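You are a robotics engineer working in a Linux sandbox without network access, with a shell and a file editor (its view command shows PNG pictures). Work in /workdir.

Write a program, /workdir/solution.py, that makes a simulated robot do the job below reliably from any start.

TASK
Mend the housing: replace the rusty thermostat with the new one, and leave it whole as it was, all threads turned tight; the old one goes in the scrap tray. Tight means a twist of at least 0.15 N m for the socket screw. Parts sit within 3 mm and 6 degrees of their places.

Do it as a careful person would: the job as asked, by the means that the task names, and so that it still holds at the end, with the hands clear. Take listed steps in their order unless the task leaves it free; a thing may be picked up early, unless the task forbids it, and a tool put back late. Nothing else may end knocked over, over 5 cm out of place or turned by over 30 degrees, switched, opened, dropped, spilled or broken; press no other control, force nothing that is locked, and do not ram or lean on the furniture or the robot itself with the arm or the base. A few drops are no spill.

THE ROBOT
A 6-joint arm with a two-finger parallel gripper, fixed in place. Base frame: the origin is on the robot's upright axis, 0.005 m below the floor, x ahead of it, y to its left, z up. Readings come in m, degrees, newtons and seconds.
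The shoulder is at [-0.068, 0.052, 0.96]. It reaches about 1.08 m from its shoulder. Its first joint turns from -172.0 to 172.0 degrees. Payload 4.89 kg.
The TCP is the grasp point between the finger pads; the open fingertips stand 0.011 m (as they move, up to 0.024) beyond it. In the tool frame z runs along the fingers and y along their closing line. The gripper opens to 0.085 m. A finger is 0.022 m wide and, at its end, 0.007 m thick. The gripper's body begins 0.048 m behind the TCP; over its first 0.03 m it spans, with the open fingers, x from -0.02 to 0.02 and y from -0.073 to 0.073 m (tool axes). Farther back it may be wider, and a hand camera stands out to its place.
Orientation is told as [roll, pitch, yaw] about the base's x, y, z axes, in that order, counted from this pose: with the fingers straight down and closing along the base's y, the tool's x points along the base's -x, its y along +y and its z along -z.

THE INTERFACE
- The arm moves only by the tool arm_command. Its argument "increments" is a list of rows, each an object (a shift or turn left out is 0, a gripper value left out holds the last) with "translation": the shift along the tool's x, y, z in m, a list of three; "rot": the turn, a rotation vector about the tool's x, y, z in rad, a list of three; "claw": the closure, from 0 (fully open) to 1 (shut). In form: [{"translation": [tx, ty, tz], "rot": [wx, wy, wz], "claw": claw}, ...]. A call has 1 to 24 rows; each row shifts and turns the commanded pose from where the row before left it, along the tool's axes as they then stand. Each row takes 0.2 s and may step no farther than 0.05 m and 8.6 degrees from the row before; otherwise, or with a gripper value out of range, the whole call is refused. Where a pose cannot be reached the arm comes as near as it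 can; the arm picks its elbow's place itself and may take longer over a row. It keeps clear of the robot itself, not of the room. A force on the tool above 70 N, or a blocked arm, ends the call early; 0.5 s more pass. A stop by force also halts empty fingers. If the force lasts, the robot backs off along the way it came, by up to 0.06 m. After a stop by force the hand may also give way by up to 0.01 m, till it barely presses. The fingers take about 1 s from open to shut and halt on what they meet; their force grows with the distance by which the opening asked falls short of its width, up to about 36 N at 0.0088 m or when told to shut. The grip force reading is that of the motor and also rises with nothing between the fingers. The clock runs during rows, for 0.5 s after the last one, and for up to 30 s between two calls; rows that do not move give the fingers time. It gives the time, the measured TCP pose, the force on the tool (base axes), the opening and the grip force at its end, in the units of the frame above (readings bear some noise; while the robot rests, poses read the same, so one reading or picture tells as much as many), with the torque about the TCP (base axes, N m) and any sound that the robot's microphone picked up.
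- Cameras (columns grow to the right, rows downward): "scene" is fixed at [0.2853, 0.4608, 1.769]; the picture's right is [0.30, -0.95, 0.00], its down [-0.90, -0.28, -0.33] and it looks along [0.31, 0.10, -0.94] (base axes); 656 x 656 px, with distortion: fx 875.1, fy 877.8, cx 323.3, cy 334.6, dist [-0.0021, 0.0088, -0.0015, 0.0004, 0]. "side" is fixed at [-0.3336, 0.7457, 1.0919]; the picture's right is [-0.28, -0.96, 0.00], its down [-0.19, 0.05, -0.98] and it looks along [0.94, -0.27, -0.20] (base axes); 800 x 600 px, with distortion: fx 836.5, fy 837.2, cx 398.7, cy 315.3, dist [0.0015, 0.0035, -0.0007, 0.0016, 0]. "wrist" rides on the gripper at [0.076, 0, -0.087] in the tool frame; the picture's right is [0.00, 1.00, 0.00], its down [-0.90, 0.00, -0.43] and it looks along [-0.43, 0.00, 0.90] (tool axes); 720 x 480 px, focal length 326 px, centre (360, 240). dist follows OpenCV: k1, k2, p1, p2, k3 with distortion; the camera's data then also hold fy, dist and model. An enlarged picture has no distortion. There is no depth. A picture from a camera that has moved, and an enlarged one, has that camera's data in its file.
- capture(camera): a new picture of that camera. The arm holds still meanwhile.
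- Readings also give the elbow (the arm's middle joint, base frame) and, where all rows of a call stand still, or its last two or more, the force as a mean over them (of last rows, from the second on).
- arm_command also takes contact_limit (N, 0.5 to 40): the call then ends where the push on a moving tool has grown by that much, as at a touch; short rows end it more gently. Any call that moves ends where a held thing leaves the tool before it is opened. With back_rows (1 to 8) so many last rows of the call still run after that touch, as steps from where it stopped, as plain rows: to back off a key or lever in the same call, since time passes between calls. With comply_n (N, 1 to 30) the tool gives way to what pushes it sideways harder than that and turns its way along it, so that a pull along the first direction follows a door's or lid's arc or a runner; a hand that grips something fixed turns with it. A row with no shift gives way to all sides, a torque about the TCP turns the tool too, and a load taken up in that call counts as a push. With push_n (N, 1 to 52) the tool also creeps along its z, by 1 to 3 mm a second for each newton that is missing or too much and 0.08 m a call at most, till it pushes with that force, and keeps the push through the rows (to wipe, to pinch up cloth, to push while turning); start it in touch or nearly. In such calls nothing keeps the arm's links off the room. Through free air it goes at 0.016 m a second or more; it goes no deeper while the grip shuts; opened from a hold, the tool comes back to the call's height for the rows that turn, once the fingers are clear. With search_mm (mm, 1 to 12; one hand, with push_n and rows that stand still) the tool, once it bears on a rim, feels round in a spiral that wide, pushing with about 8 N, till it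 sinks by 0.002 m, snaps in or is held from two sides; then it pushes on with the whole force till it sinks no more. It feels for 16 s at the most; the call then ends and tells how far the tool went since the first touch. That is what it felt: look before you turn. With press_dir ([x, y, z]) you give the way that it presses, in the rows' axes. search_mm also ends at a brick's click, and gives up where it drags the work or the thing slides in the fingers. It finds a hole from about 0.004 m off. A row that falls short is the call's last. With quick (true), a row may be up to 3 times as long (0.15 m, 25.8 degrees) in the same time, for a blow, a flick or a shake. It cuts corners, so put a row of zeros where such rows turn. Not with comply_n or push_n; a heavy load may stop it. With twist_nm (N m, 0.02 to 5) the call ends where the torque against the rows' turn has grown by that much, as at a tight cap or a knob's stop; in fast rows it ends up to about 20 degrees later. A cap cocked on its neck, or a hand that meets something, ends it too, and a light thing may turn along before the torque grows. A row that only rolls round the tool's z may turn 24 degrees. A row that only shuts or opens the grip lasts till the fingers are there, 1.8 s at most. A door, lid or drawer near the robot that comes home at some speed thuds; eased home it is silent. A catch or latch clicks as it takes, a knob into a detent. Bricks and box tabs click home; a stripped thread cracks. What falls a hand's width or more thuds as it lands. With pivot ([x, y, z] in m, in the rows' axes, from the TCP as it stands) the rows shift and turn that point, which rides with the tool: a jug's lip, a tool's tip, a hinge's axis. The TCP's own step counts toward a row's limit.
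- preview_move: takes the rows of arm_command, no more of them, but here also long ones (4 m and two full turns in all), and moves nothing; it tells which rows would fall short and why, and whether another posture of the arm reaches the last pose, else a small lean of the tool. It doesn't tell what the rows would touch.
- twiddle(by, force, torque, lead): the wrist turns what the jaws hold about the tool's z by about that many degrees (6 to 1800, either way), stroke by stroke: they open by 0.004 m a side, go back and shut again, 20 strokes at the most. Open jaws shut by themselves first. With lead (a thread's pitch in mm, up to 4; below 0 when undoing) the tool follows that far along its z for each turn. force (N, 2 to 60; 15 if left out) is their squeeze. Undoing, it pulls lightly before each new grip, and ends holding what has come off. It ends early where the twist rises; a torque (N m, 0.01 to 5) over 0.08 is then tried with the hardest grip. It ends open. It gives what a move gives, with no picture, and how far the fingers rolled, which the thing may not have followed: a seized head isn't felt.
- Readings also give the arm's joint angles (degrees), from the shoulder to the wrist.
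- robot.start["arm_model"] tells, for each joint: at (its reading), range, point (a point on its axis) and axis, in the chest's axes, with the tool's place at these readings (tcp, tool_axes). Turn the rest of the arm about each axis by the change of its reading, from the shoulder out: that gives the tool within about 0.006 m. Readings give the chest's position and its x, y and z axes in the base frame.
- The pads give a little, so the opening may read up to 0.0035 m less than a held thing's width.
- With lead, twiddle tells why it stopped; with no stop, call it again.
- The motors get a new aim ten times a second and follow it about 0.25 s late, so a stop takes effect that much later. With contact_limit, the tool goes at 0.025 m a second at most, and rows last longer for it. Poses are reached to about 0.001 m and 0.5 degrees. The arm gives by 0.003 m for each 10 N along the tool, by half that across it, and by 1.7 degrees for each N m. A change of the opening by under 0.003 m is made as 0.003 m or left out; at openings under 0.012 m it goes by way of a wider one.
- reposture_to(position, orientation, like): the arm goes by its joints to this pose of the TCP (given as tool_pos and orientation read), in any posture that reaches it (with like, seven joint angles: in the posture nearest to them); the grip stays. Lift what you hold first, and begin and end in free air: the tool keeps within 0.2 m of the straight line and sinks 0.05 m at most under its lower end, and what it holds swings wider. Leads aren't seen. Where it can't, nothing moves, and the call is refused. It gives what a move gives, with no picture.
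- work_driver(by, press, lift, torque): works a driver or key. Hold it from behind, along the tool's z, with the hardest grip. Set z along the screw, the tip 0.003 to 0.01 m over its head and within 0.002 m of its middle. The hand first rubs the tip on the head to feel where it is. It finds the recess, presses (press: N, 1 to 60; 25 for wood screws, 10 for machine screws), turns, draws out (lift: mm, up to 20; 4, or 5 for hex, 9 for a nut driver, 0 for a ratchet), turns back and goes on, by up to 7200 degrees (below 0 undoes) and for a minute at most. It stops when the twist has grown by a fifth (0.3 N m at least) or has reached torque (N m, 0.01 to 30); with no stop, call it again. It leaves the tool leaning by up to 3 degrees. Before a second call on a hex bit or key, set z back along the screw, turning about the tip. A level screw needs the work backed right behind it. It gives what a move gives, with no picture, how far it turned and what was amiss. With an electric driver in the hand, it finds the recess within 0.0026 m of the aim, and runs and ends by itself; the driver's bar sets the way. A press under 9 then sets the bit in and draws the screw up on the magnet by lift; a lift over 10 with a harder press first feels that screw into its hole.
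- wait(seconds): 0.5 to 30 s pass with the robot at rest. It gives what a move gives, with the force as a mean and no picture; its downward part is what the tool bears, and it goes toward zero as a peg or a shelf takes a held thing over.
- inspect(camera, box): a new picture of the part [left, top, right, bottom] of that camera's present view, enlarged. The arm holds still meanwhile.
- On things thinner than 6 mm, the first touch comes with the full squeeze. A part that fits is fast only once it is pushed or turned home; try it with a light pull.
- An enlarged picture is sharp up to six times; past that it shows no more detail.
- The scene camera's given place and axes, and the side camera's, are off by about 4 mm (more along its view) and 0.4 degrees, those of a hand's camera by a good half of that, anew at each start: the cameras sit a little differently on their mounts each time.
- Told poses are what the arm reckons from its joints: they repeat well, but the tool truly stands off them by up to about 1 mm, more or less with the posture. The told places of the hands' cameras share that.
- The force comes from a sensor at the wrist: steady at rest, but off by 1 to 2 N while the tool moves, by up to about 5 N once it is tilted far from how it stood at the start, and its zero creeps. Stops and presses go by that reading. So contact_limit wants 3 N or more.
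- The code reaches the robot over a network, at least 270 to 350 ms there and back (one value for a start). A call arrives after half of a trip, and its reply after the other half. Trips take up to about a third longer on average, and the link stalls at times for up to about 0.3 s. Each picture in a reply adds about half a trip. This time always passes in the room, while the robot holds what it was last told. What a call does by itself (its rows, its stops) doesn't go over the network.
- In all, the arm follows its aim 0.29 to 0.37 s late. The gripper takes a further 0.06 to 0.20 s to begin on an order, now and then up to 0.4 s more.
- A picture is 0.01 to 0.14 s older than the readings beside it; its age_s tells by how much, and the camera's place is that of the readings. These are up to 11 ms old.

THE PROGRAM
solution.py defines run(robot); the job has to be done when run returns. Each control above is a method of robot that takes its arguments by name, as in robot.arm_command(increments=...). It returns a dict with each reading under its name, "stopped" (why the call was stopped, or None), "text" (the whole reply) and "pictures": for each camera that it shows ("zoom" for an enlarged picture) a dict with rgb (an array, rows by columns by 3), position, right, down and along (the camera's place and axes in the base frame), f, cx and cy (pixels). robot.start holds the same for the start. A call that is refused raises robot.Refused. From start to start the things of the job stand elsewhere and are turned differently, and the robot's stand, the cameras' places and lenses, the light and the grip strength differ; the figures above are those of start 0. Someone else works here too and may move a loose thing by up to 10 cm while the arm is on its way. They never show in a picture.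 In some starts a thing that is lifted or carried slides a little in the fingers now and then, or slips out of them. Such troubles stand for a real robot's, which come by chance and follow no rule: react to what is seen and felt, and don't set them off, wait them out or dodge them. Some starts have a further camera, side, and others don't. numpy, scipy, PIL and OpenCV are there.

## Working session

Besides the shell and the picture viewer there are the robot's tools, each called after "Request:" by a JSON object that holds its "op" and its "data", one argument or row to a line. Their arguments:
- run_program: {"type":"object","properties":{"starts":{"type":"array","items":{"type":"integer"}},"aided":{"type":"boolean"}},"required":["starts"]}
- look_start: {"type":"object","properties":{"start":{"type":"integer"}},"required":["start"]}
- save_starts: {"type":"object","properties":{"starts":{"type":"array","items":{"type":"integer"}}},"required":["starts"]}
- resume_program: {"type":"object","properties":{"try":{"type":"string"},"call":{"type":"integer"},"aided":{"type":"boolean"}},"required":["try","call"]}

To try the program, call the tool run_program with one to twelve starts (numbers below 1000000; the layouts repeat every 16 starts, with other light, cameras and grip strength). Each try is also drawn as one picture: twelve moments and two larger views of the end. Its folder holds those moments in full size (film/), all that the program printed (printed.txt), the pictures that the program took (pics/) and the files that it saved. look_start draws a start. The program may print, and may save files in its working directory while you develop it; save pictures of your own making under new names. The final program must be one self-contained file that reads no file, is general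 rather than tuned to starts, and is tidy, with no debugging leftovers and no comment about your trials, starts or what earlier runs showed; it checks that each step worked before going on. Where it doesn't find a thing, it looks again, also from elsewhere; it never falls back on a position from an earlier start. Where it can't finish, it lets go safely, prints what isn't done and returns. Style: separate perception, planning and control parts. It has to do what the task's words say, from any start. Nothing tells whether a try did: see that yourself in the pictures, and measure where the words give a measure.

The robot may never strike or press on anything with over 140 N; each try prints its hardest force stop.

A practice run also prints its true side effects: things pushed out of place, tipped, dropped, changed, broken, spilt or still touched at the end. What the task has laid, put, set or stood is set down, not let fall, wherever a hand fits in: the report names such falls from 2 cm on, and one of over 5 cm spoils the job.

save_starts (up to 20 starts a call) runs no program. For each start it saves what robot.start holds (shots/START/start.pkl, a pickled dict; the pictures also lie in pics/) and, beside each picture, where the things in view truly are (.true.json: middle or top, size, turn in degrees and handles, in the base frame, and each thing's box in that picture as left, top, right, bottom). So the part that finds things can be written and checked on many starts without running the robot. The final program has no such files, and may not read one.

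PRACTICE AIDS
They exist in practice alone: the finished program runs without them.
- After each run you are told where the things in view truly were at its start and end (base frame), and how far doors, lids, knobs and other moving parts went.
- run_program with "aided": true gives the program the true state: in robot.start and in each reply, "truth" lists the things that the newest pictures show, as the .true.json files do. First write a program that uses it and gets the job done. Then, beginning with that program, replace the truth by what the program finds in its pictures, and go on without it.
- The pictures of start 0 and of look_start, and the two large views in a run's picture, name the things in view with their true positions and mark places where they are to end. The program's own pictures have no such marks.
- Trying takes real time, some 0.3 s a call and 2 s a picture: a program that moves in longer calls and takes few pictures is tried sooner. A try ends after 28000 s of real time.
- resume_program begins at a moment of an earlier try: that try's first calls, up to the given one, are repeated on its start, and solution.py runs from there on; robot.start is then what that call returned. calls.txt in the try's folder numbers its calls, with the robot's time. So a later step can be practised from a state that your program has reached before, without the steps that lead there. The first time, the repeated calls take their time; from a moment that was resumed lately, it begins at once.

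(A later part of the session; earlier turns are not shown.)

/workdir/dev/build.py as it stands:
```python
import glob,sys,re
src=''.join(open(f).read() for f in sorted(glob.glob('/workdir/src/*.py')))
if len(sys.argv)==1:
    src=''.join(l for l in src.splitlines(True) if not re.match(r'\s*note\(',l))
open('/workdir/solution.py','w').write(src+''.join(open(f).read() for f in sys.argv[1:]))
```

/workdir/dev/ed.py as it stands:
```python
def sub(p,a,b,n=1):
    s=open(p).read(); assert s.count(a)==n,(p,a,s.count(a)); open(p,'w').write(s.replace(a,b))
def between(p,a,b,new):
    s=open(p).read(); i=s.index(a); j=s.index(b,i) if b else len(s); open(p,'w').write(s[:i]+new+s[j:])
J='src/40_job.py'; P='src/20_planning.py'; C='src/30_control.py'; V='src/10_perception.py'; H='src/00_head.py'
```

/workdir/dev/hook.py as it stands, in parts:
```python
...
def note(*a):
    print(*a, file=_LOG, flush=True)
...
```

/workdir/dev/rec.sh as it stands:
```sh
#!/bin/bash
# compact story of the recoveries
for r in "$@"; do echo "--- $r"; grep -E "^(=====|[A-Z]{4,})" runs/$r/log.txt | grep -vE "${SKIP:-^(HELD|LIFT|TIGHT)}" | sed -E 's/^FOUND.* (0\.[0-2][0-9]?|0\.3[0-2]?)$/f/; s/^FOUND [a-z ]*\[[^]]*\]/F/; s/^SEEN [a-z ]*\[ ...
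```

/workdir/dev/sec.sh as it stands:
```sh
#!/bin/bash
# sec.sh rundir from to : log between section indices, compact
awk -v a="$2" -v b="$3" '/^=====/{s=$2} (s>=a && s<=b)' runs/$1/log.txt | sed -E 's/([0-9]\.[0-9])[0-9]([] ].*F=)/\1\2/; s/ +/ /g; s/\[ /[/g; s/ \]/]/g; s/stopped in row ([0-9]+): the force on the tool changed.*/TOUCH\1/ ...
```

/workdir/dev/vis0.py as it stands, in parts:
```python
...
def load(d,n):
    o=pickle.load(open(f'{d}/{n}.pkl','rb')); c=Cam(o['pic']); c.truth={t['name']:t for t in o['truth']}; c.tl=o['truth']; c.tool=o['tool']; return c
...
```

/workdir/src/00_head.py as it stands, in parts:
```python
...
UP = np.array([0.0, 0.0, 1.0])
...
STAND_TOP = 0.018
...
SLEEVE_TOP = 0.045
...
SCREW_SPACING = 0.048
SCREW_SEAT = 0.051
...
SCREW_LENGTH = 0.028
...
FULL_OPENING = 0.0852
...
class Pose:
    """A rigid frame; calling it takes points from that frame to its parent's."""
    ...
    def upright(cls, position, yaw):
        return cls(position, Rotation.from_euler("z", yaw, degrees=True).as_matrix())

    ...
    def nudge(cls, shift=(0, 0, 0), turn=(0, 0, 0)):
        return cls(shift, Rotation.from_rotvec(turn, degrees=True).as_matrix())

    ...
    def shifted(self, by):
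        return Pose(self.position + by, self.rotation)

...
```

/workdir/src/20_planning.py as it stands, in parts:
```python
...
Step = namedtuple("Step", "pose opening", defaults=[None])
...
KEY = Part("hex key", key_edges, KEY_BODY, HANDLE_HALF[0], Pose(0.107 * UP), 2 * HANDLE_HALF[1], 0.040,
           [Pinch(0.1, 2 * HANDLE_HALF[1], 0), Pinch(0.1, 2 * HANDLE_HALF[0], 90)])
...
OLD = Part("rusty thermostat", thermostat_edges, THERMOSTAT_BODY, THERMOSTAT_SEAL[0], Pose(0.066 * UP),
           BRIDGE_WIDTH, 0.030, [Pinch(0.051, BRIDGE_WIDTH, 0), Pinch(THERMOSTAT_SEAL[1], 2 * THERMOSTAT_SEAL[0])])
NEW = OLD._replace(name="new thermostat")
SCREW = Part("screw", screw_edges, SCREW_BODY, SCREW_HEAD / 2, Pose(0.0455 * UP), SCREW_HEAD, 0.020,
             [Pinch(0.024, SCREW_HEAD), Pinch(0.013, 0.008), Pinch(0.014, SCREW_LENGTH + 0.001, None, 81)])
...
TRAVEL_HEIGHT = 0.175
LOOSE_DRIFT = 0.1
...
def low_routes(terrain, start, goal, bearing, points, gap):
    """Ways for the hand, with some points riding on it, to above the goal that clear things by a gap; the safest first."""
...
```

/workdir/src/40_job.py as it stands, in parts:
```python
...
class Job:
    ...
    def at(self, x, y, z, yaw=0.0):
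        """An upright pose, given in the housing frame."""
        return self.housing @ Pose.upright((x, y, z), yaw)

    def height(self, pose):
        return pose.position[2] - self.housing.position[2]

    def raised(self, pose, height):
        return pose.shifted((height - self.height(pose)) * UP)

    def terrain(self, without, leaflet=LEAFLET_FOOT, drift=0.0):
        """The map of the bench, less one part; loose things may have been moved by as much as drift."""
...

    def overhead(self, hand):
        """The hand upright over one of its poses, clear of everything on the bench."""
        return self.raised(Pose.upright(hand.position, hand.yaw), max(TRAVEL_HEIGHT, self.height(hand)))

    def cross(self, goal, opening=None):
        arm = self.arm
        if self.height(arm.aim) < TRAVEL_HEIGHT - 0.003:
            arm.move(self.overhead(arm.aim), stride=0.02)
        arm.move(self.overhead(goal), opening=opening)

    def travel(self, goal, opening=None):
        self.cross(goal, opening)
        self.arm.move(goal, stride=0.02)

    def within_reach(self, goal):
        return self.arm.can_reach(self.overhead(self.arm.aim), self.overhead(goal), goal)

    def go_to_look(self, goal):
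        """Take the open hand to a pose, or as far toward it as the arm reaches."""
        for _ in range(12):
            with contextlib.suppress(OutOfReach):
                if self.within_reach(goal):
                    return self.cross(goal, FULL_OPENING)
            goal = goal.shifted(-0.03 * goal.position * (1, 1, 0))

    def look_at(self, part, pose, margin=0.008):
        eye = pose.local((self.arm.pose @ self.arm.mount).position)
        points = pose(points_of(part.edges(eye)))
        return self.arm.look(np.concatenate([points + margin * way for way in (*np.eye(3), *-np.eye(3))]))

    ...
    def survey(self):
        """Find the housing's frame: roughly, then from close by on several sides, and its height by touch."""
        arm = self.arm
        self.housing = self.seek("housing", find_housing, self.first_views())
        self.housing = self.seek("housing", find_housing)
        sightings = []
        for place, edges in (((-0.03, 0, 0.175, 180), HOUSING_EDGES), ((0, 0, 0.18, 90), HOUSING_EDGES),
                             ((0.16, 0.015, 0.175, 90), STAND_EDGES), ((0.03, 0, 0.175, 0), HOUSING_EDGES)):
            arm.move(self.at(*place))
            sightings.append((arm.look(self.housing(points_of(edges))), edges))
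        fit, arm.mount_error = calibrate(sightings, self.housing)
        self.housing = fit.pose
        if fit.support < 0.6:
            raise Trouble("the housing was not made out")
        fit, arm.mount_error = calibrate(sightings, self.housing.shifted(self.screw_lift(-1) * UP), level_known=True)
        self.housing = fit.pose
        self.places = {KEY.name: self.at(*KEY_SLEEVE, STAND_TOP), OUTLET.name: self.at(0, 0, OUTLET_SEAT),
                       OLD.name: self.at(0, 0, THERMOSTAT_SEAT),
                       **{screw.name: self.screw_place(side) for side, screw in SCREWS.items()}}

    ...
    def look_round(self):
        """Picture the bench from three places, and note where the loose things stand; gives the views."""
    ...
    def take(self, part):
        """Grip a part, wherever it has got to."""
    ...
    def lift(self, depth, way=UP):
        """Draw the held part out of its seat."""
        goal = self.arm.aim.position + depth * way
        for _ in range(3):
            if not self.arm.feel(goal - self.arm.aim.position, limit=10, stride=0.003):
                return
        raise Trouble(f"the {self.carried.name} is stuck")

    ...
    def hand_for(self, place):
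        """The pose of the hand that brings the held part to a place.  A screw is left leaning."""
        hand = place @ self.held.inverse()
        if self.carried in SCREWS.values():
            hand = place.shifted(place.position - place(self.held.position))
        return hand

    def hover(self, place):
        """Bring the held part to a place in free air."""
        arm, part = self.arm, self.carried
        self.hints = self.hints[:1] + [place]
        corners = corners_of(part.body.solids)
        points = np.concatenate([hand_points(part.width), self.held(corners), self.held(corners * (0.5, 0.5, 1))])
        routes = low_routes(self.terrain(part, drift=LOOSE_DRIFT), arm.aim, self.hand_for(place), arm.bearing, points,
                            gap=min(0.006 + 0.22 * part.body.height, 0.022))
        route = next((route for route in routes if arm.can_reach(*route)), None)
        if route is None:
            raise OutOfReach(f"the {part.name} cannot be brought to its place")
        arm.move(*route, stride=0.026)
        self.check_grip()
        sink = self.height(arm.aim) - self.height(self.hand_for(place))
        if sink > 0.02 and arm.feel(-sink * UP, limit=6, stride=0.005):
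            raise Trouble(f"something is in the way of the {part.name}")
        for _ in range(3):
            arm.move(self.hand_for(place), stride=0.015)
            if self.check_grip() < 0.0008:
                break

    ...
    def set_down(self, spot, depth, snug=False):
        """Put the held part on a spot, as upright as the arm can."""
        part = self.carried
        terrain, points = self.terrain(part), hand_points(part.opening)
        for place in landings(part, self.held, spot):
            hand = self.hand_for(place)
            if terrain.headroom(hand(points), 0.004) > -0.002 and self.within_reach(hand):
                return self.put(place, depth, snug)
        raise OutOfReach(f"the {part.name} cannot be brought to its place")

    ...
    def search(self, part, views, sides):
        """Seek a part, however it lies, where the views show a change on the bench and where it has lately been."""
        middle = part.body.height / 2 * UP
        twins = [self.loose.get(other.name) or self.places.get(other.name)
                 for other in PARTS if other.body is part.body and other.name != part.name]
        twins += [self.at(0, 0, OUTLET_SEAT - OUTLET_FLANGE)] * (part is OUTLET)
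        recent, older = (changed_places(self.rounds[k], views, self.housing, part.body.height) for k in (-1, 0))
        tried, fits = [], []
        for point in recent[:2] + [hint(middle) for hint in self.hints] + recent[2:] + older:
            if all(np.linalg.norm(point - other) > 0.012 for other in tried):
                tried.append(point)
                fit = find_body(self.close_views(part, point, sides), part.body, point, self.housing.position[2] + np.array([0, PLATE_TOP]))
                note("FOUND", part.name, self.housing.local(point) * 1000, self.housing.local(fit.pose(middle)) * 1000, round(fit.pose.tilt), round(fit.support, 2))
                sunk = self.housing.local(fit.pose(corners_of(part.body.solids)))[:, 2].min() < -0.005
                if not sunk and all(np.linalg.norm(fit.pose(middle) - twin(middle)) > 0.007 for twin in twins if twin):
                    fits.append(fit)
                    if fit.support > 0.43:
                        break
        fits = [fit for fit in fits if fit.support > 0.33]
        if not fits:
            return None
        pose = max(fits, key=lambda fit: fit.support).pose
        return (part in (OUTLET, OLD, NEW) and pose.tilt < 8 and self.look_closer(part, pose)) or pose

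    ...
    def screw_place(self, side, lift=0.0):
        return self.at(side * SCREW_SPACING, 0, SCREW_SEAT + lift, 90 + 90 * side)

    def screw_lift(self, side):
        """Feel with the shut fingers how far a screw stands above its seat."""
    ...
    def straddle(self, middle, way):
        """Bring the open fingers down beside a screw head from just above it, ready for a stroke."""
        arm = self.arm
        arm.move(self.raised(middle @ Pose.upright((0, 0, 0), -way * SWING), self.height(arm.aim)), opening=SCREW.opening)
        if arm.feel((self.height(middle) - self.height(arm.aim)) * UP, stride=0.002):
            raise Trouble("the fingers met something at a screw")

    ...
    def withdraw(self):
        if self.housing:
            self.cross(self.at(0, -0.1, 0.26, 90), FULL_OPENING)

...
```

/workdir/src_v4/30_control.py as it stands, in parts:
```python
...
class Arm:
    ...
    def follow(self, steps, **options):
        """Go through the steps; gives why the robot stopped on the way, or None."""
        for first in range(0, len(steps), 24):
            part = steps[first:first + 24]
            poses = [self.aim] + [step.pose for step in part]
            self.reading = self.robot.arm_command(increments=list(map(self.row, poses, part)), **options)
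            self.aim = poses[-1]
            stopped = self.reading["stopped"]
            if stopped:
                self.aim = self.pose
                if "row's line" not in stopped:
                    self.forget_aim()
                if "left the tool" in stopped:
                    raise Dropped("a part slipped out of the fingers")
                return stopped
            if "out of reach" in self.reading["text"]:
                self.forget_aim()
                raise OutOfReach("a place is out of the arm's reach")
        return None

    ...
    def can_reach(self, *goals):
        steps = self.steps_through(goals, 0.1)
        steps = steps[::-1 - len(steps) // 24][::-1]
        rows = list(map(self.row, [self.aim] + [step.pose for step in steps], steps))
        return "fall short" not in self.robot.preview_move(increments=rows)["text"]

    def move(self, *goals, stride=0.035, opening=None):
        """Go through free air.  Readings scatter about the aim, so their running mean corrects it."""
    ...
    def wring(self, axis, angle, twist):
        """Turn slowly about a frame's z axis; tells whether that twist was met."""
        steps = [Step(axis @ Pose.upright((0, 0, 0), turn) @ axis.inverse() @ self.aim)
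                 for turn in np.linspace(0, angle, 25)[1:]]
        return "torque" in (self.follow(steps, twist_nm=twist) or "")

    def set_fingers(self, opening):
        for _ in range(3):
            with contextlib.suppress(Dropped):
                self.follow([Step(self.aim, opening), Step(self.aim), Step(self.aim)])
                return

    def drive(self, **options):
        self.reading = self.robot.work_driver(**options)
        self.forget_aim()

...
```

Request:
{"op": "run_program", "data": {
  "starts": [68,69,70,71,72,73,74,75,76,77,78,56],
  "aided": true
}}

```text
start 68: the program ran to its end; ended at 1073 s after 405 calls; force stops 0; side effects: none; picture: runs/027_start68/film.png
truly, at the start (base frame, m): new thermostat middle [0.495, 0.503, 0.772], turned 59.0 degrees; water outlet middle [0.533, 0.608, 0.838], turned -46.0 degrees; socket screw middle [0.5, 0.643, 0.809], turned -46.0 degrees; socket screw middle [0.566, 0.573, 0.809], turned -46.0 degrees; rusty thermostat middle [0.533, 0.608, 0.796], turned -46.0 degrees; scrap top [0.339, 0.745, 0.748], turned -79.0 degrees; hex key middle [0.695, 0.46, 0.817], turned -46.0 degrees
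truly, at the end (base frame, m): new thermostat middle [0.533, 0.608, 0.796], turned 134.0 degrees; water outlet middle [0.533, 0.608, 0.838], turned -46.0 degrees; socket screw middle [0.5, 0.643, 0.809], turned -106.0 degrees; socket screw middle [0.566, 0.573, 0.809], turned -78.0 degrees; rusty thermostat middle [0.335, 0.738, 0.776], turned -24.0 degrees; scrap top [0.339, 0.745, 0.748], turned -79.0 degrees; hex key middle [0.697, 0.461, 0.817], turned -46.0 degrees; scrap tray middle [0.339, 0.745, 0.761], turned -79.0 degrees; leaflet middle [0.634, 0.88, 0.877], turned -33.0 degrees
Done.

start 69: the program ran to its end; ended at 1319 s after 893 calls; force stops 0; side effects: none; picture: runs/027_start69/film.png
truly, at the start (base frame, m): new thermostat middle [0.553, 0.582, 0.771], turned -50.0 degrees; water outlet middle [0.62, 0.647, 0.837], turned -47.0 degrees; socket screw middle [0.587, 0.682, 0.808], turned -47.0 degrees; socket screw middle [0.652, 0.611, 0.808], turned -47.0 degrees; rusty thermostat middle [0.62, 0.646, 0.796], turned -47.0 degrees; scrap top [0.535, 0.791, 0.747], turned -38.0 degrees
truly, at the end (base frame, m): new thermostat middle [0.62, 0.646, 0.796], turned -47.0 degrees; water outlet middle [0.62, 0.646, 0.837], turned -47.0 degrees; socket screw middle [0.587, 0.682, 0.808], turned -88.0 degrees; socket screw middle [0.652, 0.611, 0.808], turned -88.0 degrees; rusty thermostat middle [0.535, 0.793, 0.775], turned 55.0 degrees; scrap top [0.535, 0.791, 0.747], turned -38.0 degrees; hex key middle [0.778, 0.494, 0.816], turned -48.0 degrees; scrap tray middle [0.535, 0.791, 0.76], turned -38.0 degrees; leaflet middle [0.865, 0.796, 0.876], turned -60.0 degrees
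Done.

start 70: the program ran to its end; ended at 1138 s after 416 calls; force stops 0; side effects: none; picture: runs/027_start70/film.png
truly, at the start (base frame, m): new thermostat middle [0.449, 0.563, 0.769], turned 110.0 degrees; water outlet middle [0.424, 0.729, 0.834], turned -42.0 degrees; socket screw middle [0.388, 0.761, 0.805], turned -42.0 degrees; socket screw middle [0.46, 0.697, 0.805], turned -42.0 degrees; rusty thermostat middle [0.424, 0.729, 0.793], turned -42.0 degrees; scrap top [0.263, 0.885, 0.744], turned -57.0 degrees
truly, at the end (base frame, m): new thermostat middle [0.424, 0.728, 0.793], turned 138.0 degrees; water outlet middle [0.424, 0.729, 0.834], turned -42.0 degrees; socket screw middle [0.388, 0.761, 0.805], turned -85.0 degrees; socket screw middle [0.46, 0.697, 0.805], turned -82.0 degrees; rusty thermostat middle [0.262, 0.879, 0.773], turned -16.0 degrees; scrap top [0.263, 0.885, 0.744], turned -57.0 degrees; hex key middle [0.597, 0.596, 0.813], turned -42.0 degrees; scrap tray middle [0.263, 0.885, 0.758], turned -57.0 degrees; leaflet middle [0.584, 0.987, 0.873], turned -59.0 degrees
Done.

start 71: the program ran to its end; ended at 1168 s after 625 calls; force stops 0; side effects: none; picture: runs/027_start71/film.png
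truly, at the start (base frame, m): new thermostat middle [0.365, 0.74, 0.761], turned 125.0 degrees; water outlet middle [0.512, 0.673, 0.827], turned -49.0 degrees; socket screw middle [0.48, 0.709, 0.798], turned -49.0 degrees; socket screw middle [0.543, 0.637, 0.798], turned -49.0 degrees; rusty thermostat middle [0.512, 0.673, 0.786], turned -49.0 degrees; scrap top [0.414, 0.9, 0.737], turned -34.0 degrees; hex key middle [0.666, 0.517, 0.806], turned -49.0 degrees
truly, at the end (base frame, m): new thermostat middle [0.365, 0.74, 0.761], turned 125.0 degrees; water outlet middle [0.446, 0.536, 0.769], turned -49.0 degrees; socket screw middle [0.619, 0.572, 0.751], turned -59.0 degrees; socket screw middle [0.639, 0.549, 0.751], turned 121.0 degrees; rusty thermostat middle [0.57, 0.393, 0.761], turned 125.0 degrees; scrap top [0.414, 0.9, 0.737], turned -34.0 degrees; hex key middle [0.665, 0.519, 0.806], turned 41.0 degrees; leaflet middle [0.723, 0.74, 0.866], turned -38.0 degrees; scrap tray middle [0.414, 0.9, 0.75], turned -34.0 degrees
Stopped: the rusty thermostat cannot be brought to its place.  Not done: scrap the rusty thermostat; seat the new thermostat; put the outlet back; put the left screw in; run the left screw down; put the right screw in; run the right screw down; tighten the left screw; tighten the right screw; put the key back; take the hand away.

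start 72: the program ran to its end; ended at 1227 s after 459 calls; force stops 0; side effects: none; picture: runs/027_start72/film.png
truly, at the start (base frame, m): new thermostat middle [0.381, 0.559, 0.776], turned -85.0 degrees; water outlet middle [0.48, 0.621, 0.842], turned -47.0 degrees; socket screw middle [0.448, 0.657, 0.813], turned -47.0 degrees; socket screw middle [0.512, 0.586, 0.813], turned -47.0 degrees; rusty thermostat middle [0.48, 0.621, 0.801], turned -47.0 degrees; scrap top [0.306, 0.765, 0.752], turned -41.0 degrees; hex key middle [0.639, 0.47, 0.821], turned -47.0 degrees
truly, at the end (base frame, m): new thermostat middle [0.48, 0.621, 0.801], turned -47.0 degrees; water outlet middle [0.48, 0.621, 0.842], turned -48.0 degrees; socket screw middle [0.448, 0.657, 0.813], turned -80.0 degrees; socket screw middle [0.512, 0.586, 0.813], turned -80.0 degrees; rusty thermostat middle [0.302, 0.758, 0.78], turned -21.0 degrees; scrap top [0.306, 0.765, 0.752], turned -41.0 degrees; hex key middle [0.638, 0.471, 0.821], turned -48.0 degrees; scrap tray middle [0.306, 0.765, 0.765], turned -41.0 degrees; leaflet middle [0.66, 0.844, 0.881], turned -62.0 degrees
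Done.

start 73: the program ran to its end; ended at 1367 s after 553 calls; force stops 0; side effects: none; picture: runs/027_start73/film.png
truly, at the start (base frame, m): new thermostat middle [0.474, 0.558, 0.759], turned -17.0 degrees; water outlet middle [0.469, 0.698, 0.825], turned -43.0 degrees; socket screw middle [0.434, 0.731, 0.796], turned -43.0 degrees; socket screw middle [0.504, 0.666, 0.796], turned -43.0 degrees; rusty thermostat middle [0.469, 0.698, 0.783], turned -43.0 degrees; scrap top [0.353, 0.83, 0.735], turned -31.0 degrees; hex key middle [0.64, 0.561, 0.804], turned -43.0 degrees
truly, at the end (base frame, m): new thermostat middle [0.469, 0.699, 0.783], turned -42.0 degrees; water outlet middle [0.469, 0.699, 0.825], turned -43.0 degrees; socket screw middle [0.434, 0.731, 0.796], turned -56.0 degrees; socket screw middle [0.504, 0.666, 0.796], turned -98.0 degrees; rusty thermostat middle [0.347, 0.823, 0.763], turned -23.0 degrees; scrap top [0.353, 0.83, 0.735], turned -31.0 degrees; hex key middle [0.641, 0.559, 0.804], turned -43.0 degrees; scrap tray middle [0.353, 0.83, 0.748], turned -31.0 degrees; leaflet middle [0.676, 0.809, 0.863], turned -38.0 degrees
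Done.

start 74: the program ran to its end; ended at 1452 s after 588 calls; force stops 0; side effects: none; picture: runs/027_start74/film.png
truly, at the start (base frame, m): new thermostat middle [0.521, 0.447, 0.767], turned 52.0 degrees; water outlet middle [0.474, 0.633, 0.833], turned -41.0 degrees; socket screw middle [0.438, 0.665, 0.804], turned -41.0 degrees; socket screw middle [0.51, 0.602, 0.804], turned -41.0 degrees; rusty thermostat middle [0.474, 0.633, 0.791], turned -41.0 degrees; scrap top [0.293, 0.691, 0.743], turned -12.0 degrees
truly, at the end (base frame, m): new thermostat middle [0.474, 0.634, 0.791], turned 139.0 degrees; water outlet middle [0.474, 0.634, 0.833], turned -41.0 degrees; socket screw middle [0.438, 0.665, 0.804], turned -98.0 degrees; socket screw middle [0.51, 0.602, 0.804], turned -40.0 degrees; rusty thermostat middle [0.287, 0.687, 0.771], turned -22.0 degrees; scrap top [0.293, 0.691, 0.743], turned -12.0 degrees; hex key middle [0.649, 0.499, 0.812], turned 138.0 degrees; scrap tray middle [0.293, 0.691, 0.756], turned -12.0 degrees; leaflet middle [0.655, 0.786, 0.871], turned -32.0 degrees
Done.

start 75: the program ran to its end; ended at 1123 s after 442 calls; force stops 0; side effects: none; picture: runs/027_start75/film.png
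truly, at the start (base frame, m): new thermostat middle [0.345, 0.57, 0.759], turned 178.0 degrees; water outlet middle [0.397, 0.708, 0.825], turned -44.0 degrees; socket screw middle [0.363, 0.742, 0.796], turned -44.0 degrees; socket screw middle [0.432, 0.675, 0.796], turned -44.0 degrees; scrap top [0.182, 0.867, 0.735], turned -43.0 degrees; hex key middle [0.565, 0.566, 0.804], turned -44.0 degrees
truly, at the end (base frame, m): new thermostat middle [0.397, 0.709, 0.784], turned 136.0 degrees; water outlet middle [0.398, 0.708, 0.825], turned -44.0 degrees; socket screw middle [0.363, 0.742, 0.796], turned -176.0 degrees; socket screw middle [0.432, 0.675, 0.796], turned -90.0 degrees; rusty thermostat middle [0.183, 0.86, 0.763], turned -11.0 degrees; scrap top [0.182, 0.867, 0.735], turned -43.0 degrees; hex key middle [0.564, 0.567, 0.804], turned -44.0 degrees; scrap tray middle [0.182, 0.867, 0.748], turned -43.0 degrees; leaflet middle [0.53, 0.981, 0.864], turned -46.0 degrees
Done.

start 76: the program ran to its end; ended at 1106 s after 400 calls; force stops 0; side effects: none; picture: runs/027_start76/film.png
truly, at the start (base frame, m): new thermostat middle [0.665, 0.354, 0.775], turned -18.0 degrees; water outlet middle [0.644, 0.588, 0.84], turned -52.0 degrees; socket screw middle [0.614, 0.626, 0.811], turned -52.0 degrees; socket screw middle [0.673, 0.55, 0.811], turned -52.0 degrees; rusty thermostat middle [0.644, 0.588, 0.799], turned -52.0 degrees; scrap top [0.458, 0.656, 0.75], turned -71.0 degrees
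truly, at the end (base frame, m): new thermostat middle [0.643, 0.587, 0.799], turned -51.0 degrees; water outlet middle [0.643, 0.588, 0.84], turned -52.0 degrees; socket screw middle [0.614, 0.626, 0.811], turned -85.0 degrees; socket screw middle [0.673, 0.55, 0.811], turned -82.0 degrees; rusty thermostat middle [0.454, 0.649, 0.779], turned -34.0 degrees; scrap top [0.458, 0.656, 0.75], turned -71.0 degrees; hex key middle [0.79, 0.427, 0.819], turned -52.0 degrees; scrap tray middle [0.458, 0.656, 0.764], turned -71.0 degrees; leaflet middle [0.769, 0.84, 0.879], turned -69.0 degrees
Done.

start 77: the program ran to its end; ended at 1344 s after 595 calls; force stops 0; side effects: none; picture: runs/027_start77/film.png
truly, at the start (base frame, m): new thermostat middle [0.4, 0.702, 0.776], turned 145.0 degrees; water outlet middle [0.443, 0.791, 0.841], turned -43.0 degrees; socket screw middle [0.408, 0.824, 0.812], turned -43.0 degrees; socket screw middle [0.478, 0.758, 0.812], turned -43.0 degrees; rusty thermostat middle [0.443, 0.791, 0.8], turned -43.0 degrees; scrap top [0.234, 0.889, 0.751], turned -73.0 degrees; hex key middle [0.613, 0.652, 0.82], turned -43.0 degrees
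truly, at the end (base frame, m): new thermostat middle [0.443, 0.791, 0.8], turned 137.0 degrees; water outlet middle [0.442, 0.791, 0.841], turned -43.0 degrees; socket screw middle [0.408, 0.824, 0.812], turned -77.0 degrees; socket screw middle [0.478, 0.758, 0.812], turned -75.0 degrees; rusty thermostat middle [0.231, 0.88, 0.78], turned -14.0 degrees; scrap top [0.234, 0.889, 0.751], turned -73.0 degrees; hex key middle [0.612, 0.653, 0.821], turned -43.0 degrees; scrap tray middle [0.234, 0.889, 0.765], turned -73.0 degrees; leaflet middle [0.56, 1.077, 0.88], turned -27.0 degrees
Done.

start 78: the program ran to its end; ended at 1085 s after 398 calls; force stops 0; side effects: none; picture: runs/027_start78/film.png
truly, at the start (base frame, m): new thermostat middle [0.348, 0.695, 0.765], turned -16.0 degrees; water outlet middle [0.435, 0.749, 0.831], turned -42.0 degrees; socket screw middle [0.399, 0.781, 0.802], turned -42.0 degrees; socket screw middle [0.471, 0.717, 0.802], turned -42.0 degrees; rusty thermostat middle [0.435, 0.749, 0.789], turned -42.0 degrees; scrap top [0.205, 0.824, 0.741], turned -45.0 degrees; scrap tray middle [0.205, 0.824, 0.754], turned -45.0 degrees
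truly, at the end (base frame, m): new thermostat middle [0.434, 0.75, 0.789], turned -42.0 degrees; water outlet middle [0.435, 0.749, 0.831], turned -42.0 degrees; socket screw middle [0.399, 0.781, 0.802], turned -74.0 degrees; socket screw middle [0.471, 0.717, 0.802], turned -73.0 degrees; rusty thermostat middle [0.203, 0.817, 0.769], turned -15.0 degrees; scrap top [0.205, 0.824, 0.741], turned -45.0 degrees; hex key middle [0.608, 0.615, 0.81], turned -42.0 degrees; scrap tray middle [0.205, 0.824, 0.754], turned -45.0 degrees; leaflet middle [0.654, 0.91, 0.869], turned -45.0 degrees
Done.

start 56: the program ran to its end; ended at 1242 s after 416 calls; force stops 0; side effects: none; picture: runs/027_start56/film.png
truly, at the start (base frame, m): new thermostat middle [0.381, 0.559, 0.759], turned -85.0 degrees; water outlet middle [0.48, 0.621, 0.825], turned -47.0 degrees; socket screw middle [0.448, 0.657, 0.796], turned -47.0 degrees; socket screw middle [0.513, 0.586, 0.796], turned -47.0 degrees; rusty thermostat middle [0.48, 0.621, 0.783], turned -47.0 degrees; scrap top [0.306, 0.765, 0.735], turned -41.0 degrees; hex key middle [0.639, 0.47, 0.804], turned -47.0 degrees
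truly, at the end (base frame, m): new thermostat middle [0.48, 0.621, 0.783], turned -47.0 degrees; water outlet middle [0.48, 0.622, 0.825], turned -47.0 degrees; socket screw middle [0.448, 0.657, 0.796], turned -42.0 degrees; socket screw middle [0.513, 0.586, 0.796], turned -88.0 degrees; rusty thermostat middle [0.304, 0.76, 0.763], turned -21.0 degrees; scrap top [0.306, 0.765, 0.735], turned -41.0 degrees; hex key middle [0.64, 0.468, 0.804], turned -48.0 degrees; scrap tray middle [0.306, 0.765, 0.748], turned -41.0 degrees; leaflet middle [0.66, 0.844, 0.863], turned -63.0 degrees
Done.
```

```bash
cd /workdir; SKIP='^(HELD|LIFT|SEEN)' dev/rec.sh 027_start69 027_start71 027_start72 027_start73 027_start74 027_start75 027_start77 027_start56 | cut -c1-1100 | sed 's/L True/L/g; s/a part slipped out of the fingers/slip/g'; for r in 69 71; do dev/sec.sh 027_start$r 5 5 | grep -A12 -m1 "preview.*fall short" | cut -c1-260; done
```

```text
--- 027_start69
#0|#1|#2|L 0.7|#3|L 0.5|#4|L 0.0|#5|L -0.4|#6|f|F [-179 23 74] 87 0.46|F [-162 26 58] 140 0.54|PINCH 0.055 153 hand 13 -76 46 27|TROUBLE a place is out of the arm's reach|L -0.3|#7|L -0.1|#8|L -0.1|#9|#10|L 1.6|EASED 1.8|#11|#12|TIGHT -1 73.9 True 0.13|#13|TIGHT 1 73.8 True 0.13|#14|L -0.5|#15|
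--- 027_start71
#0|#1|#2|L 0.5|#3|L -0.4|#4|L -0.4|#5|TROUBLE the rusty cannot be brought to its place|L -0.6|F [1 2 53] 13 0.35|F [249 -140 28 ] 0 0.89|TROUBLE the rusty cannot be brought to its place|L -0.7|F [1 2 53] 14 0.35|F [249 -139 28 ] 0 0.9|TROUBLE the rusty cannot be brought to its place|F [1 2 53] 13 0.35|F [316 -100 28 ] 0 0.88|TROUBLE the rusty cannot be brought to its place|L -0.7|F [-1 2 53] 14 0.35|F [249 -139 28 ] 0 0.89|TROUBLE the rusty cannot be brought to its place|L -0.8|
--- 027_start72
#0|#1|#2|L 0.6|#3|L 0.2|#4|TROUBLE slip|F [89 -43 47] 18 0.5|PINCH 0.034 0 hand 18 0 216 0|L -0.1|L -0.1|#5|L 0.2|#6|L -0.1|#7|L -0.7|#8|L 2.3|EASED 0.8|#9|#10|L 0.5|#11|#12|TIGHT -1 73.2 True 0.14|#13|TIGHT 1 73.6 True 0.01|#14|L 1.2|#15|
--- 027_start73
#0|#1|#2|L 0.9|#3|L -0.4|#4|L -0.3|#5|L -0.4|#6|L 6.3|EASED 0.1|#7|TROUBLE slip|L -0.4|#8|TROUBLE slip|F [95 -36 5] 81 0.6|PINCH 0.013 81 hand 15 57 1 0|TROUBLE slip|F [118 -80 5] 81 0.51|PINCH 0.013 45 hand 36 122 148 0|L 0.6|F [169 -139 14 ] 0 0.84|L 0.5|#9|#10|L 0.4|#11|#12|TIGHT -1 73.4 True 0.17|#13|TIGHT 1 74.2 True 0.11|#14|L -0.2|#15|
--- 027_start74
#0|#1|#2|L 1.3|#3|L -0.1|#4|L 0.1|#5|L -0.3|#6|L 6.8|EASED 6.6|L 0.6|#7|L -0.4|#8|TROUBLE slip|f|f|F [146 15 17 ] 2 0.55|L 0.4|#9|#10|L 0.5|#11|#12|TIGHT -1 73.9 True 0.08|#13|TIGHT 1 73.5 True 0.14|#14|TROUBLE slip|F [198 -26 23] 68 0.71|PINCH 0.0179 36 hand 32 15 20 0|L -1.1|f|F [219 15 72] 0 0.75|L 23.3|EASED -0.9|#15|
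--- 027_start75
#0|#1|#2|L 0.9|#3|TROUBLE slip|F [119 -0 14 ] 0 0.78|L 0.6|#4|L 0.0|#5|L 0.1|#6|L 4.3|EASED -2.5|#7|L -0.0|#8|L 0.4|#9|#10|L 2.2|EASED 0.2|#11|#12|TIGHT -1 74.2 True 0.1|#13|TIGHT 1 76.3 False 0.02|TIGHT 1 74.0 True 0.3|#14|L 0.1|#15|
--- 027_start77
#0|#1|#2|L 0.5|#3|L -0.0|#4|L -0.3|#5|L 0.2|#6|L 0.1|#7|L -0.1|#8|L 0.8|#9|#10|L 0.2|#11|#12|TROUBLE the key cannot be brought to its place|L -0.3|F [183 62 -34] 24 0.39|F [218 21 72] 7 0.6|TROUBLE the key cannot be brought to its place|L -0.4|F [189 62 -36] 25 0.36|F [219 20 72] 6 0.57|TIGHT -1 73.6 True 0.13|#13|TIGHT 1 74.0 True 0.15|#14|L -0.4|#15|
--- 027_start56
#0|#1|#2|L 0.7|#3|L 0.5|#4|L -0.2|#5|L -0.5|#6|L 4.2|EASED 4.3|L 5.6|EASED -0.4|#7|L 0.1|#8|L 1.2|#9|#10|L 0.1|#11|#12|TIGHT -1 73.7 True 0.18|#13|TIGHT 1 74.0 True 0.08|#14|L 0.1|#15|
175 preview_move {'increments': 5} would fall short: row 3, 4 (row 3: joint 3 at its end (1 is at the shoulder); short by 0.021 m and 2.0 degrees; another posture of the arm reaches the last pose)
176 preview_move {'increments': 14} would fall short: row 12, 13 (row 12: joint 3 at its end (1 is at the shoulder); short by 0.008 m and 8.0 degrees; another posture of the arm reaches the last pose)
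177 preview_move {'increments': 16} would fall short: row 13, 14, 15 (row 13: joint 3 at its end (1 is at the shoulder); short by 0.007 m and 4.0 degrees; another posture of the arm reaches the last pose)
178 preview_move {'increments': 5} would fall short: row 3, 4 (row 3: joint 3 at its end (1 is at the shoulder); short by 0.022 m and 2.0 degrees; another posture of the arm reaches the last pose)
179 preview_move {'increments': 14} would fall short: row 12, 13 (row 12: joint 3 at its end (1 is at the shoulder); short by 0.007 m and 8.0 degrees; another posture of the arm reaches the last pose)
180 preview_move {'increments': 16} would fall short: row 14 (row 14: joint 3 at its end (1 is at the shoulder); short by 0.013 m and 8.0 degrees; another posture of the arm reaches the last pose)
181 preview_move {'increments': 5} would fall short: row 3, 4 (row 3: joint 3 at its end (1 is at the shoulder); short by 0.021 m and 2.0 degrees; another posture of the arm reaches the last pose)
182 preview_move {'increments': 14} would fall short: row 12, 13, 14 (row 12: joint 3 at its end (1 is at the shoulder); short by 0.008 m and 8.0 degrees; another posture of the arm reaches the last pose)
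183 preview_move {'increments': 16} would fall short: row 13, 14, 15, 16 (row 13: joint 3 at its end (1 is at the shoulder); short by 0.014 m and 8.0 degrees; no clear posture reaches the last pose from here; it does with the tool turne
184 preview_move {'increments': 5} would fall short: row 3, 4 (row 3: joint 3 at its end (1 is at the shoulder); short by 0.022 m and 2.0 degrees; another posture of the arm reaches the last pose)
185 preview_move {'increments': 14} would fall short: row 12, 13 (row 12: joint 3 at its end (1 is at the shoulder); short by 0.007 m and 8.0 degrees; another posture of the arm reaches the last pose)
186 preview_move {'increments': 16} 
187 preview_move {'increments': 16} 
171 preview_move {'increments': 7} would fall short: row 4, 5, 6, 7 (row 4: joint 3 at its end (1 is at the shoulder); short by 0.017 m and 2.0 degrees; no clear posture reaches the last pose from here; it does with the tool turned by 
172 preview_move {'increments': 15} would fall short: row 11, 12, 13, 14, 15 (row 11: joint 3 at its end (1 is at the shoulder); short by 0.02 m and 16.0 degrees; no clear posture reaches the last pose from here; it does with the tool t
173 preview_move {'increments': 18} would fall short: row 12, 13, 14, 15, 16, 17, 18 (row 12: joint 3 at its end (1 is at the shoulder); short by 0.013 m and 6.0 degrees; no clear posture reaches the last pose from here; it does with th
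 * rusty thermostat [-0.1 0.46 90.89] yaw 0 tilt 0 [61.89 119.89]
174 preview_move {'increments': 7} would fall short: row 4, 5, 6, 7 (row 4: joint 3 at its end (1 is at the shoulder); short by 0.017 m and 2.0 degrees; no clear posture reaches the last pose from here; it does with the tool turned by 
 * rusty thermostat [-0.1 0.46 90.89] yaw 0 tilt 0 [62.89 119.89]
175 preview_move {'increments': 15} would fall short: row 11, 12, 13, 14, 15 (row 11: joint 3 at its end (1 is at the shoulder); short by 0.02 m and 16.0 degrees; no clear posture reaches the last pose from here; it does with the tool t
 * rusty thermostat [-0.1 0.46 90.89] yaw 0 tilt 0 [61.89 119.89]
176 preview_move {'increments': 18} would fall short: row 12, 13, 14, 15, 16, 17, 18 (row 12: joint 3 at its end (1 is at the shoulder); short by 0.009 m and 4.0 degrees; no clear posture reaches the last pose from here; it does with th
 * rusty thermostat [-0.1 0.46 90.89] yaw 0 tilt 0 [62.89 119.89]
177 preview_move {'increments': 7} would fall short: row 4, 5, 6, 7 (row 4: joint 3 at its end (1 is at the shoulder); short by 0.017 m and 2.0 degrees; no clear posture reaches the last pose from here; it does with the tool turned by 
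178 preview_move {'increments': 15} would fall short: row 11, 12, 13, 14, 15 (row 11: joint 3 at its end (1 is at the shoulder); short by 0.02 m and 16.0 degrees; no clear posture reaches the last pose from here; it does with the tool t
179 preview_move {'increments': 18} would fall short: row 12, 13, 14, 15, 16, 17, 18 (row 12: joint 3 at its end (1 is at the shoulder); short by 0.017 m and 8.0 degrees; no clear posture reaches the last pose from here)
```

```bash
cd /workdir && python3 - <<'E'
import pickle,glob,numpy as np,json
np.set_printoptions(precision=3,suppress=True)
s=pickle.load(open('shots/0/start.pkl','rb'))
print(json.dumps(s['arm_model'])[:1500])
for k in range(16):
    s=pickle.load(open(f'shots/{k}/start.pkl','rb'))
    T={}
    for f in glob.glob(f'shots/{k}/pics/*.true.json'):
        j=json.load(open(f)); j=j if isinstance(j,list) else j.get('things',j)
        for t in j:
            c=t.get('centre') or t.get('top')
            T[t['name']]=max(T.get(t['name'],0),round(float(np.hypot(*c[:2])),3))
    print(k,s.get('chest position'),{a[:9]:b for a,b in T.items() if a.split()[0] in('socket','scrap','hex')})
E
dev/sec.sh 027_start77 12 12 | grep -E "preview| arm " | cut -c1-190 | sed -n '8,16p;200,210p'
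```

```text
{"at": [67.75, -7.92, 0.0, 113.36, 105.45, 89.95, 67.79], "range": [[-170.0, 170.0], [-95.0, 112.0], [0.0, 0.0], [2.0, 164.0], [-66.0, 273.0], [-170.0, 170.0], [-175.0, 175.0]], "point": [[0.06, 0.0, 0.0], [-0.0677, 0.0522, 0.0], [-0.0677, 0.0522, 0.0], [0.0314, -0.0515, 0.421], [0.1744, 0.2982, 0.3165], [0.0569, 0.3463, 0.3165], [0.0946, 0.4389, 0.2165]], "axis": [[0.0, 0.0, 1.0], [-0.9256, 0.3786, 0.0], [0.0, 0.0, 0.0], [-0.9256, 0.3786, 0.0], [0.9256, -0.3786, 0.0], [-0.3786, -0.9256, 0.0], [-0.0008, 0.0004, -1.0]], "slides": [false, false, false, false, false, false, false], "tcp": [0.0945, 0.4389, 0.0745], "tool_axes": [[-1.0, 0.0007, 0.0008], [0.0007, 1.0, 0.0004], [-0.0008, 0.0004, -1.0]]}
0 [-0.0, -0.0001, 0.96] {'socket sc': 0.885, 'scrap': 0.864}
1 [0.0001, 0.0001, 0.9601] {'socket sc': 0.916, 'scrap': 0.865}
2 [-0.0001, 0.0001, 0.9601] {'socket sc': 0.833, 'scrap': 0.88}
3 [-0.0002, -0.0002, 0.9599] {'socket sc': 0.862, 'scrap': 0.824}
4 [0.0001, 0.0002, 0.96] {'socket sc': 0.815, 'scrap': 0.819}
5 [-0.0, -0.0001, 0.9599] {'socket sc': 0.9, 'scrap': 0.955}
6 [-0.0, -0.0001, 0.9599] {'socket sc': 0.854, 'scrap': 0.923}
7 [0.0, 0.0001, 0.9601] {'socket sc': 0.856, 'scrap': 0.991, 'hex key': 0.843}
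8 [-0.0001, 0.0, 0.96] {'socket sc': 0.795, 'scrap': 0.824, 'hex key': 0.793}
9 [0.0001, -0.0002, 0.96] {'socket sc': 0.85, 'scrap': 0.902}
10 [-0.0, 0.0001, 0.96] {'socket sc': 0.796, 'scrap': 0.751, 'hex key': 0.82}
11 [0.0001, -0.0, 0.96] {'socket sc': 0.826, 'scrap': 0.886, 'hex key': 0.8}
12 [-0.0001, 0.0, 0.96] {'socket sc': 0.877, 'scrap': 0.8, 'scrap tra': 0.8}
13 [0.0001, -0.0001, 0.9602] {'socket sc': 0.919, 'scrap': 0.919}
14 [-0.0001, -0.0001, 0.9598] {'socket sc': 0.877, 'scrap': 0.849, 'hex key': 0.864}
15 [-0.0, 0.0, 0.96] {'socket sc': 0.828, 'scrap': 0.799, 'hex key': 0.821}
397 t=989.7 arm [9] p=[150.2 -39.26 230.98] y=90.1 tl=0.2 F=[-1.22 -0.6 1.6] T=[0.07 -0.17 0.01] w=85.3 g=0.0 
399 t=992.4 arm [3] p=[219.0 14.87 175.48] y=90.0 tl=0.2 F=[-1.44 -0.8 1.1] T=[0.12 -0.2 0.03] w=39.5 g=0.1 
400 t=993.6 arm [1] p=[219.2 14.86 159.78] y=90.0 tl=0.2 F=[-0.88 -1.1 1.2] T=[0.14 -0.12 0.03] w=39.5 g=0.0 
402 t=998.4 arm [17, 4.0] p=[219.2 14.58 125.18] y=90.0 tl=0.2 F=[-0.3 -0.7 1.3] T=[0.1 -0.03 0.02] w=39.5 g=0.1 
403 t=1000.3 arm [3] p=[219.3 14.58 125.38] y=90.0 tl=0.2 F=[-0.37 -0.84 1.51] T=[0.08 -0.05 0.01] w=17.9 g=25.7 
404 t=1003.1 arm [9, 10] p=[219.4 14.65 152.48] y=90.0 tl=0.2 F=[-0.86 -0.4 -0.6] T=[0.05 -0.11 0.] w=17.9 g=26.0 
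405 preview_move {'increments': 13} would fall short: row 13 (row 13: joint 3 at its end (1 is at the shoulder); short by 0.004 m and 0.0 degrees; no clear posture reaches the last pose from
406 preview_move {'increments': 23} would fall short: row 23 (row 23: joint 3 at its end (1 is at the shoulder); short by 0.006 m and 0.0 degrees; no clear posture reaches the last pose from
407 preview_move {'increments': 22} would fall short: row 22 (row 22: joint 3 at its end (1 is at the shoulder); short by 0.007 m and 0.0 degrees; no clear posture reaches the last pose from
```

```bash
cd /workdir && python3 - <<'E'
exec(open('dev/ed.py').read())
between(J,'    def overhead(self, hand):','    def look_at','''    def overhead(self, hand):
        """The hand upright and clear of everything on the bench, as nearly over one of its poses as the arm reaches."""
        pose = self.raised(Pose.upright(hand.position, hand.yaw), max(TRAVEL_HEIGHT, self.height(hand)))
        nearer = (pose.shifted(-share * pose.position * (1, 1, 0)) for share in np.arange(0, 0.3, 0.015))
        return next(filter(self.arm.can_reach, nearer), pose)

    def rise(self):
        arm = self.arm
        if self.height(arm.aim) < TRAVEL_HEIGHT - 0.003:
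            back = arm.aim @ Pose(min(0.012, TRAVEL_HEIGHT - self.height(arm.aim)) * UP)
            arm.move(*filter(arm.can_reach, [back]), self.overhead(back), stride=0.02)

    def travel(self, goal, opening=None):
        self.rise()
        self.arm.move(self.overhead(goal), opening=opening)
        self.arm.move(goal, stride=0.02)

    def within_reach(self, goal):
        return self.arm.can_reach(self.overhead(goal), goal)

    def go_to_look(self, goal):
        """Take the open hand to a pose, or as far toward it as the arm reaches."""
        self.rise()
        with contextlib.suppress(OutOfReach):
            self.arm.move(self.overhead(goal), opening=FULL_OPENING)

''')
sub(J,"            self.cross(self.at(0, -0.1, 0.26, 90), FULL_OPENING)","            self.go_to_look(self.at(0, -0.1, 0.26, 90))")
sub(J,"            arm.move(self.at(*place))\n","            self.go_to_look(self.at(*place))\n")
sub(J,'''        routes = low_routes(self.terrain(part, drift=LOOSE_DRIFT), arm.aim, self.hand_for(place), arm.bearing, points,
                            gap=min(0.006 + 0.22 * part.body.height, 0.022))
''','''        routes = (route for drift, gap in ((LOOSE_DRIFT, min(0.006 + 0.22 * part.body.height, 0.022)), (0, 0.005))
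                  for route in low_routes(self.terrain(part, drift=drift), arm.aim, self.hand_for(place), arm.bearing, points, gap))
''')
sub(J,"> -0.002 and self.within_reach(hand):","> -0.002 and self.arm.can_reach(hand.shifted((depth + 0.05) * UP), hand):")
sub(J,"        tried, fits = [], []\n","        tried, fits, apart = [], [], 0.02 if part in (OLD, NEW) else 0.007\n")
sub(J,"twin(middle)) > 0.007 for","twin(middle)) > apart for")
E
grep -n "cross(" src/40_job.py; cat dev/xp.py; cat > dev/x_wring.py <<'E'
def _exp(job):
    arm = job.arm
    for side in (-1, 1):
        job.screw_lift(side)
        middle = job.screw_place(side) @ SCREW.grip
        for tw in (0.17, 0.2, 0.25, 0.3):
            job.straddle(middle, -1)
            arm.set_fingers(0)
            for a in range(8):
                t = arm.follow([Step(arm.aim @ Pose.upright((0, 0, 0), -k)) for k in (2, 4, 6, 8)], twist_nm=tw)
                if t: break
            note('WRING', tw, a, t, arm.twist)
            arm.set_fingers(SCREW.opening)
            arm.move(arm.aim.shifted(0.012 * UP))
E
```

```text
"""xp.py RUN INDEX [experiment.py] [stop]: build a solution that resumes with the state of a step"""
import sys,subprocess
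run,idx=sys.argv[1],int(sys.argv[2])
st=[eval(l.replace('np.float64','float')) for l in open(f'/workdir/runs/{run}/states.txt')]
s=[x for x in st if x['index']==idx][-1]
if len(sys.argv)>4: s['stop']=int(sys.argv[4])
t=f'RESUME={s!r}\n'
if len(sys.argv)>3 and sys.argv[3]!='-':
    t+=open(sys.argv[3]).read()+'''
_plan3=Job.plan
def _plan4(self):
    _plan3(self); self.arm.forget_aim()
    return [('experiment',lambda: experiment(self))]
Job.plan=_plan4
'''
open('/tmp/xp_hook.py','w').write(t)
subprocess.run(['python3','/workdir/dev/build.py','/workdir/dev/hook.py','/tmp/xp_hook.py'],check=True)
print(s['name'],'call',s['call'])
```

```bash
cd /workdir && sed -i 's/def _exp(job)/def experiment(job)/' dev/x_wring.py && python3 dev/xp.py 027_start56 12 dev/x_wring.py; sed -n '1,3p' runs/027_start56/calls.txt; tail -2 runs/027_start56/calls.txt | cut -c1-100; for r in runs/02[67]_*; do echo -n "${r:9}:$(grep -o 'w=17.9 g=[0-9.]*' $r/log.txt | head -1 | cut -d= -f3) "; done
```

```text
tighten the left screw call 367
1 0.2 s capture
2 0.7 s capture
3 1.4 s preview_move
415 1238.7 s arm_command
416 1242.1 s arm_command
start56: start57:32.0 start58:25.5 start59: start60: start61: start62:33.3 start63:43.5 start64: start65: start66:35.7 start67:33.3 start56: start68: start69: start70: start71: start72:39.4 start73: start74: start75: start76: start77:25.7 start78: 
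```

Request:
{"op": "resume_program", "data": {
  "try": "runs/027_start56",
  "call": 367,
  "aided": true
}}

```text
start 56: the program ran to its end; ended at 1349 s after 124 calls; force stops 0; side effects: none; picture: runs/028_start56/film.png
truly, at the start (base frame, m): new thermostat middle [0.381, 0.559, 0.759], turned -85.0 degrees; water outlet middle [0.48, 0.621, 0.825], turned -47.0 degrees; socket screw middle [0.448, 0.657, 0.796], turned -47.0 degrees; socket screw middle [0.513, 0.586, 0.796], turned -47.0 degrees; rusty thermostat middle [0.48, 0.621, 0.783], turned -47.0 degrees; scrap top [0.306, 0.765, 0.735], turned -41.0 degrees; hex key middle [0.639, 0.47, 0.804], turned -47.0 degrees
truly, at the end (base frame, m): new thermostat middle [0.48, 0.621, 0.783], turned -47.0 degrees; water outlet middle [0.48, 0.622, 0.825], turned -47.0 degrees; socket screw middle [0.448, 0.657, 0.796], turned -23.0 degrees; socket screw middle [0.513, 0.586, 0.796], turned -75.0 degrees; rusty thermostat middle [0.304, 0.76, 0.763], turned -21.0 degrees; scrap top [0.306, 0.765, 0.735], turned -41.0 degrees; hex key middle [0.639, 0.47, 0.804], turned 42.0 degrees; scrap tray middle [0.306, 0.765, 0.748], turned -41.0 degrees; leaflet middle [0.66, 0.844, 0.863], turned -63.0 degrees
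Done.
```

```bash
cd /workdir && grep -E "WRING|\[4, 0" runs/028_start56/log.txt | sed -E 's/.* (wor|arm) .* y=([-0-9.]+) .*T=\[ *[^ ]+ +[^ ]+ +([^ ]+) *\] w=[^ ]* g=([0-9.]*) ?(.{0,22}).*/\3/' | cut -c1-40| tr '\n' ' '; grep -h "\* socket" runs/028_start56/log.txt | awk '{print $4,$(NF-5),$(NF-4)}' | tr '\n' ';' | cut -c1-900; grep -E "\[4, 0" runs/028_start56/log.txt | head -2
```

```text
0.09 0.05 0. -0.07 0.16 0.16 0.14 0.12 WRING 0.17 7 None 0.12 0.12 0.08 0.02 -0.03 0.06 0.18 0.17 0.14 WRING 0.2 7 None 0.14 0.13 0.06 0.02 0.03 0.01 0.15 0.17 0.13 WRING 0.25 7 None 0.13 0.11 0.08 0.05 0.1 0.11 0.09 0.11 0.12 WRING 0.3 7 None 0.12 0.07 0.08 0.1 0.1 0.03 0.11 0.14 0.09 WRING 0.17 7 None 0.09 0.08 0.06 0.1 0.11 0.08 0.11 0.15 0.11 WRING 0.2 7 None 0.11 0.07 0.05 0.09 0.11 0.08 0.13 0.15 0.1 WRING 0.25 7 None 0.1 0.1 0.05 0. 0. 0.17 0.18 0.13 0.1 WRING 0.3 7 None 0.1 [448. yaw -16;[513. yaw -70;[-48.44 yaw 31;[-48.44 yaw 28;[-48.44 yaw 27;[-48.44 yaw 26;[-48.44 yaw 25;[47.82 yaw -24;[47.82 yaw -25;[47.82 yaw -26;[47.82 yaw -27;
14 t=1141.2 arm [4, 0.17] p=[-47.39   0.35  96.48] y=30.1 tl=0.2 F=[ 0.06  0.22 -0.2 ] T=[-0.01 -0.1   0.09] w=13.1 g=21.7 
15 t=1143.0 arm [4, 0.17] p=[-47.32   0.29  96.58] y=22.0 tl=0.1 F=[ 0.39 -0.76 -0.1 ] T=[0.07 0.07 0.05] w=12.8 g=21.7 
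```

```bash
cd /workdir && cat > dev/x_lean.py <<'E'
def experiment(job):
    arm = job.arm
    job.look_round()
    job.take(KEY); job.lift(SLEEVE_TOP - STAND_TOP)
    for lean in (3, 2, 4, 3):
        for side in (-1, 1):
            place = job.at(side * SCREW_SPACING, 0, SCREW_SEAT + SCREW_LENGTH + 0.005, 90)
            hinge = np.cross(place.position, UP); hinge /= np.linalg.norm(hinge)
            job.hover(Pose(place.position, Pose.nudge(turn=lean * hinge).rotation @ place.rotation))
            arm.drive(by=360, press=10, lift=5, torque=0.5)
            txt = arm.reading['stopped'], arm.reading.get('turned')
            key = arm.pose @ job.held
            tight = arm.wring(Pose(key.position, arm.pose.rotation), -30, 0.22)
            note('LEAN', lean, side, txt, round(job.height(key) * 1000, 1), round(key.tilt, 1), tight)
            if tight: arm.follow([Step(arm.aim @ Pose.upright((0, 0, 0), 4))])
            job.lift(0.01)
E
python3 dev/xp.py 027_start56 12 dev/x_lean.py
```

```text
tighten the left screw call 367
```

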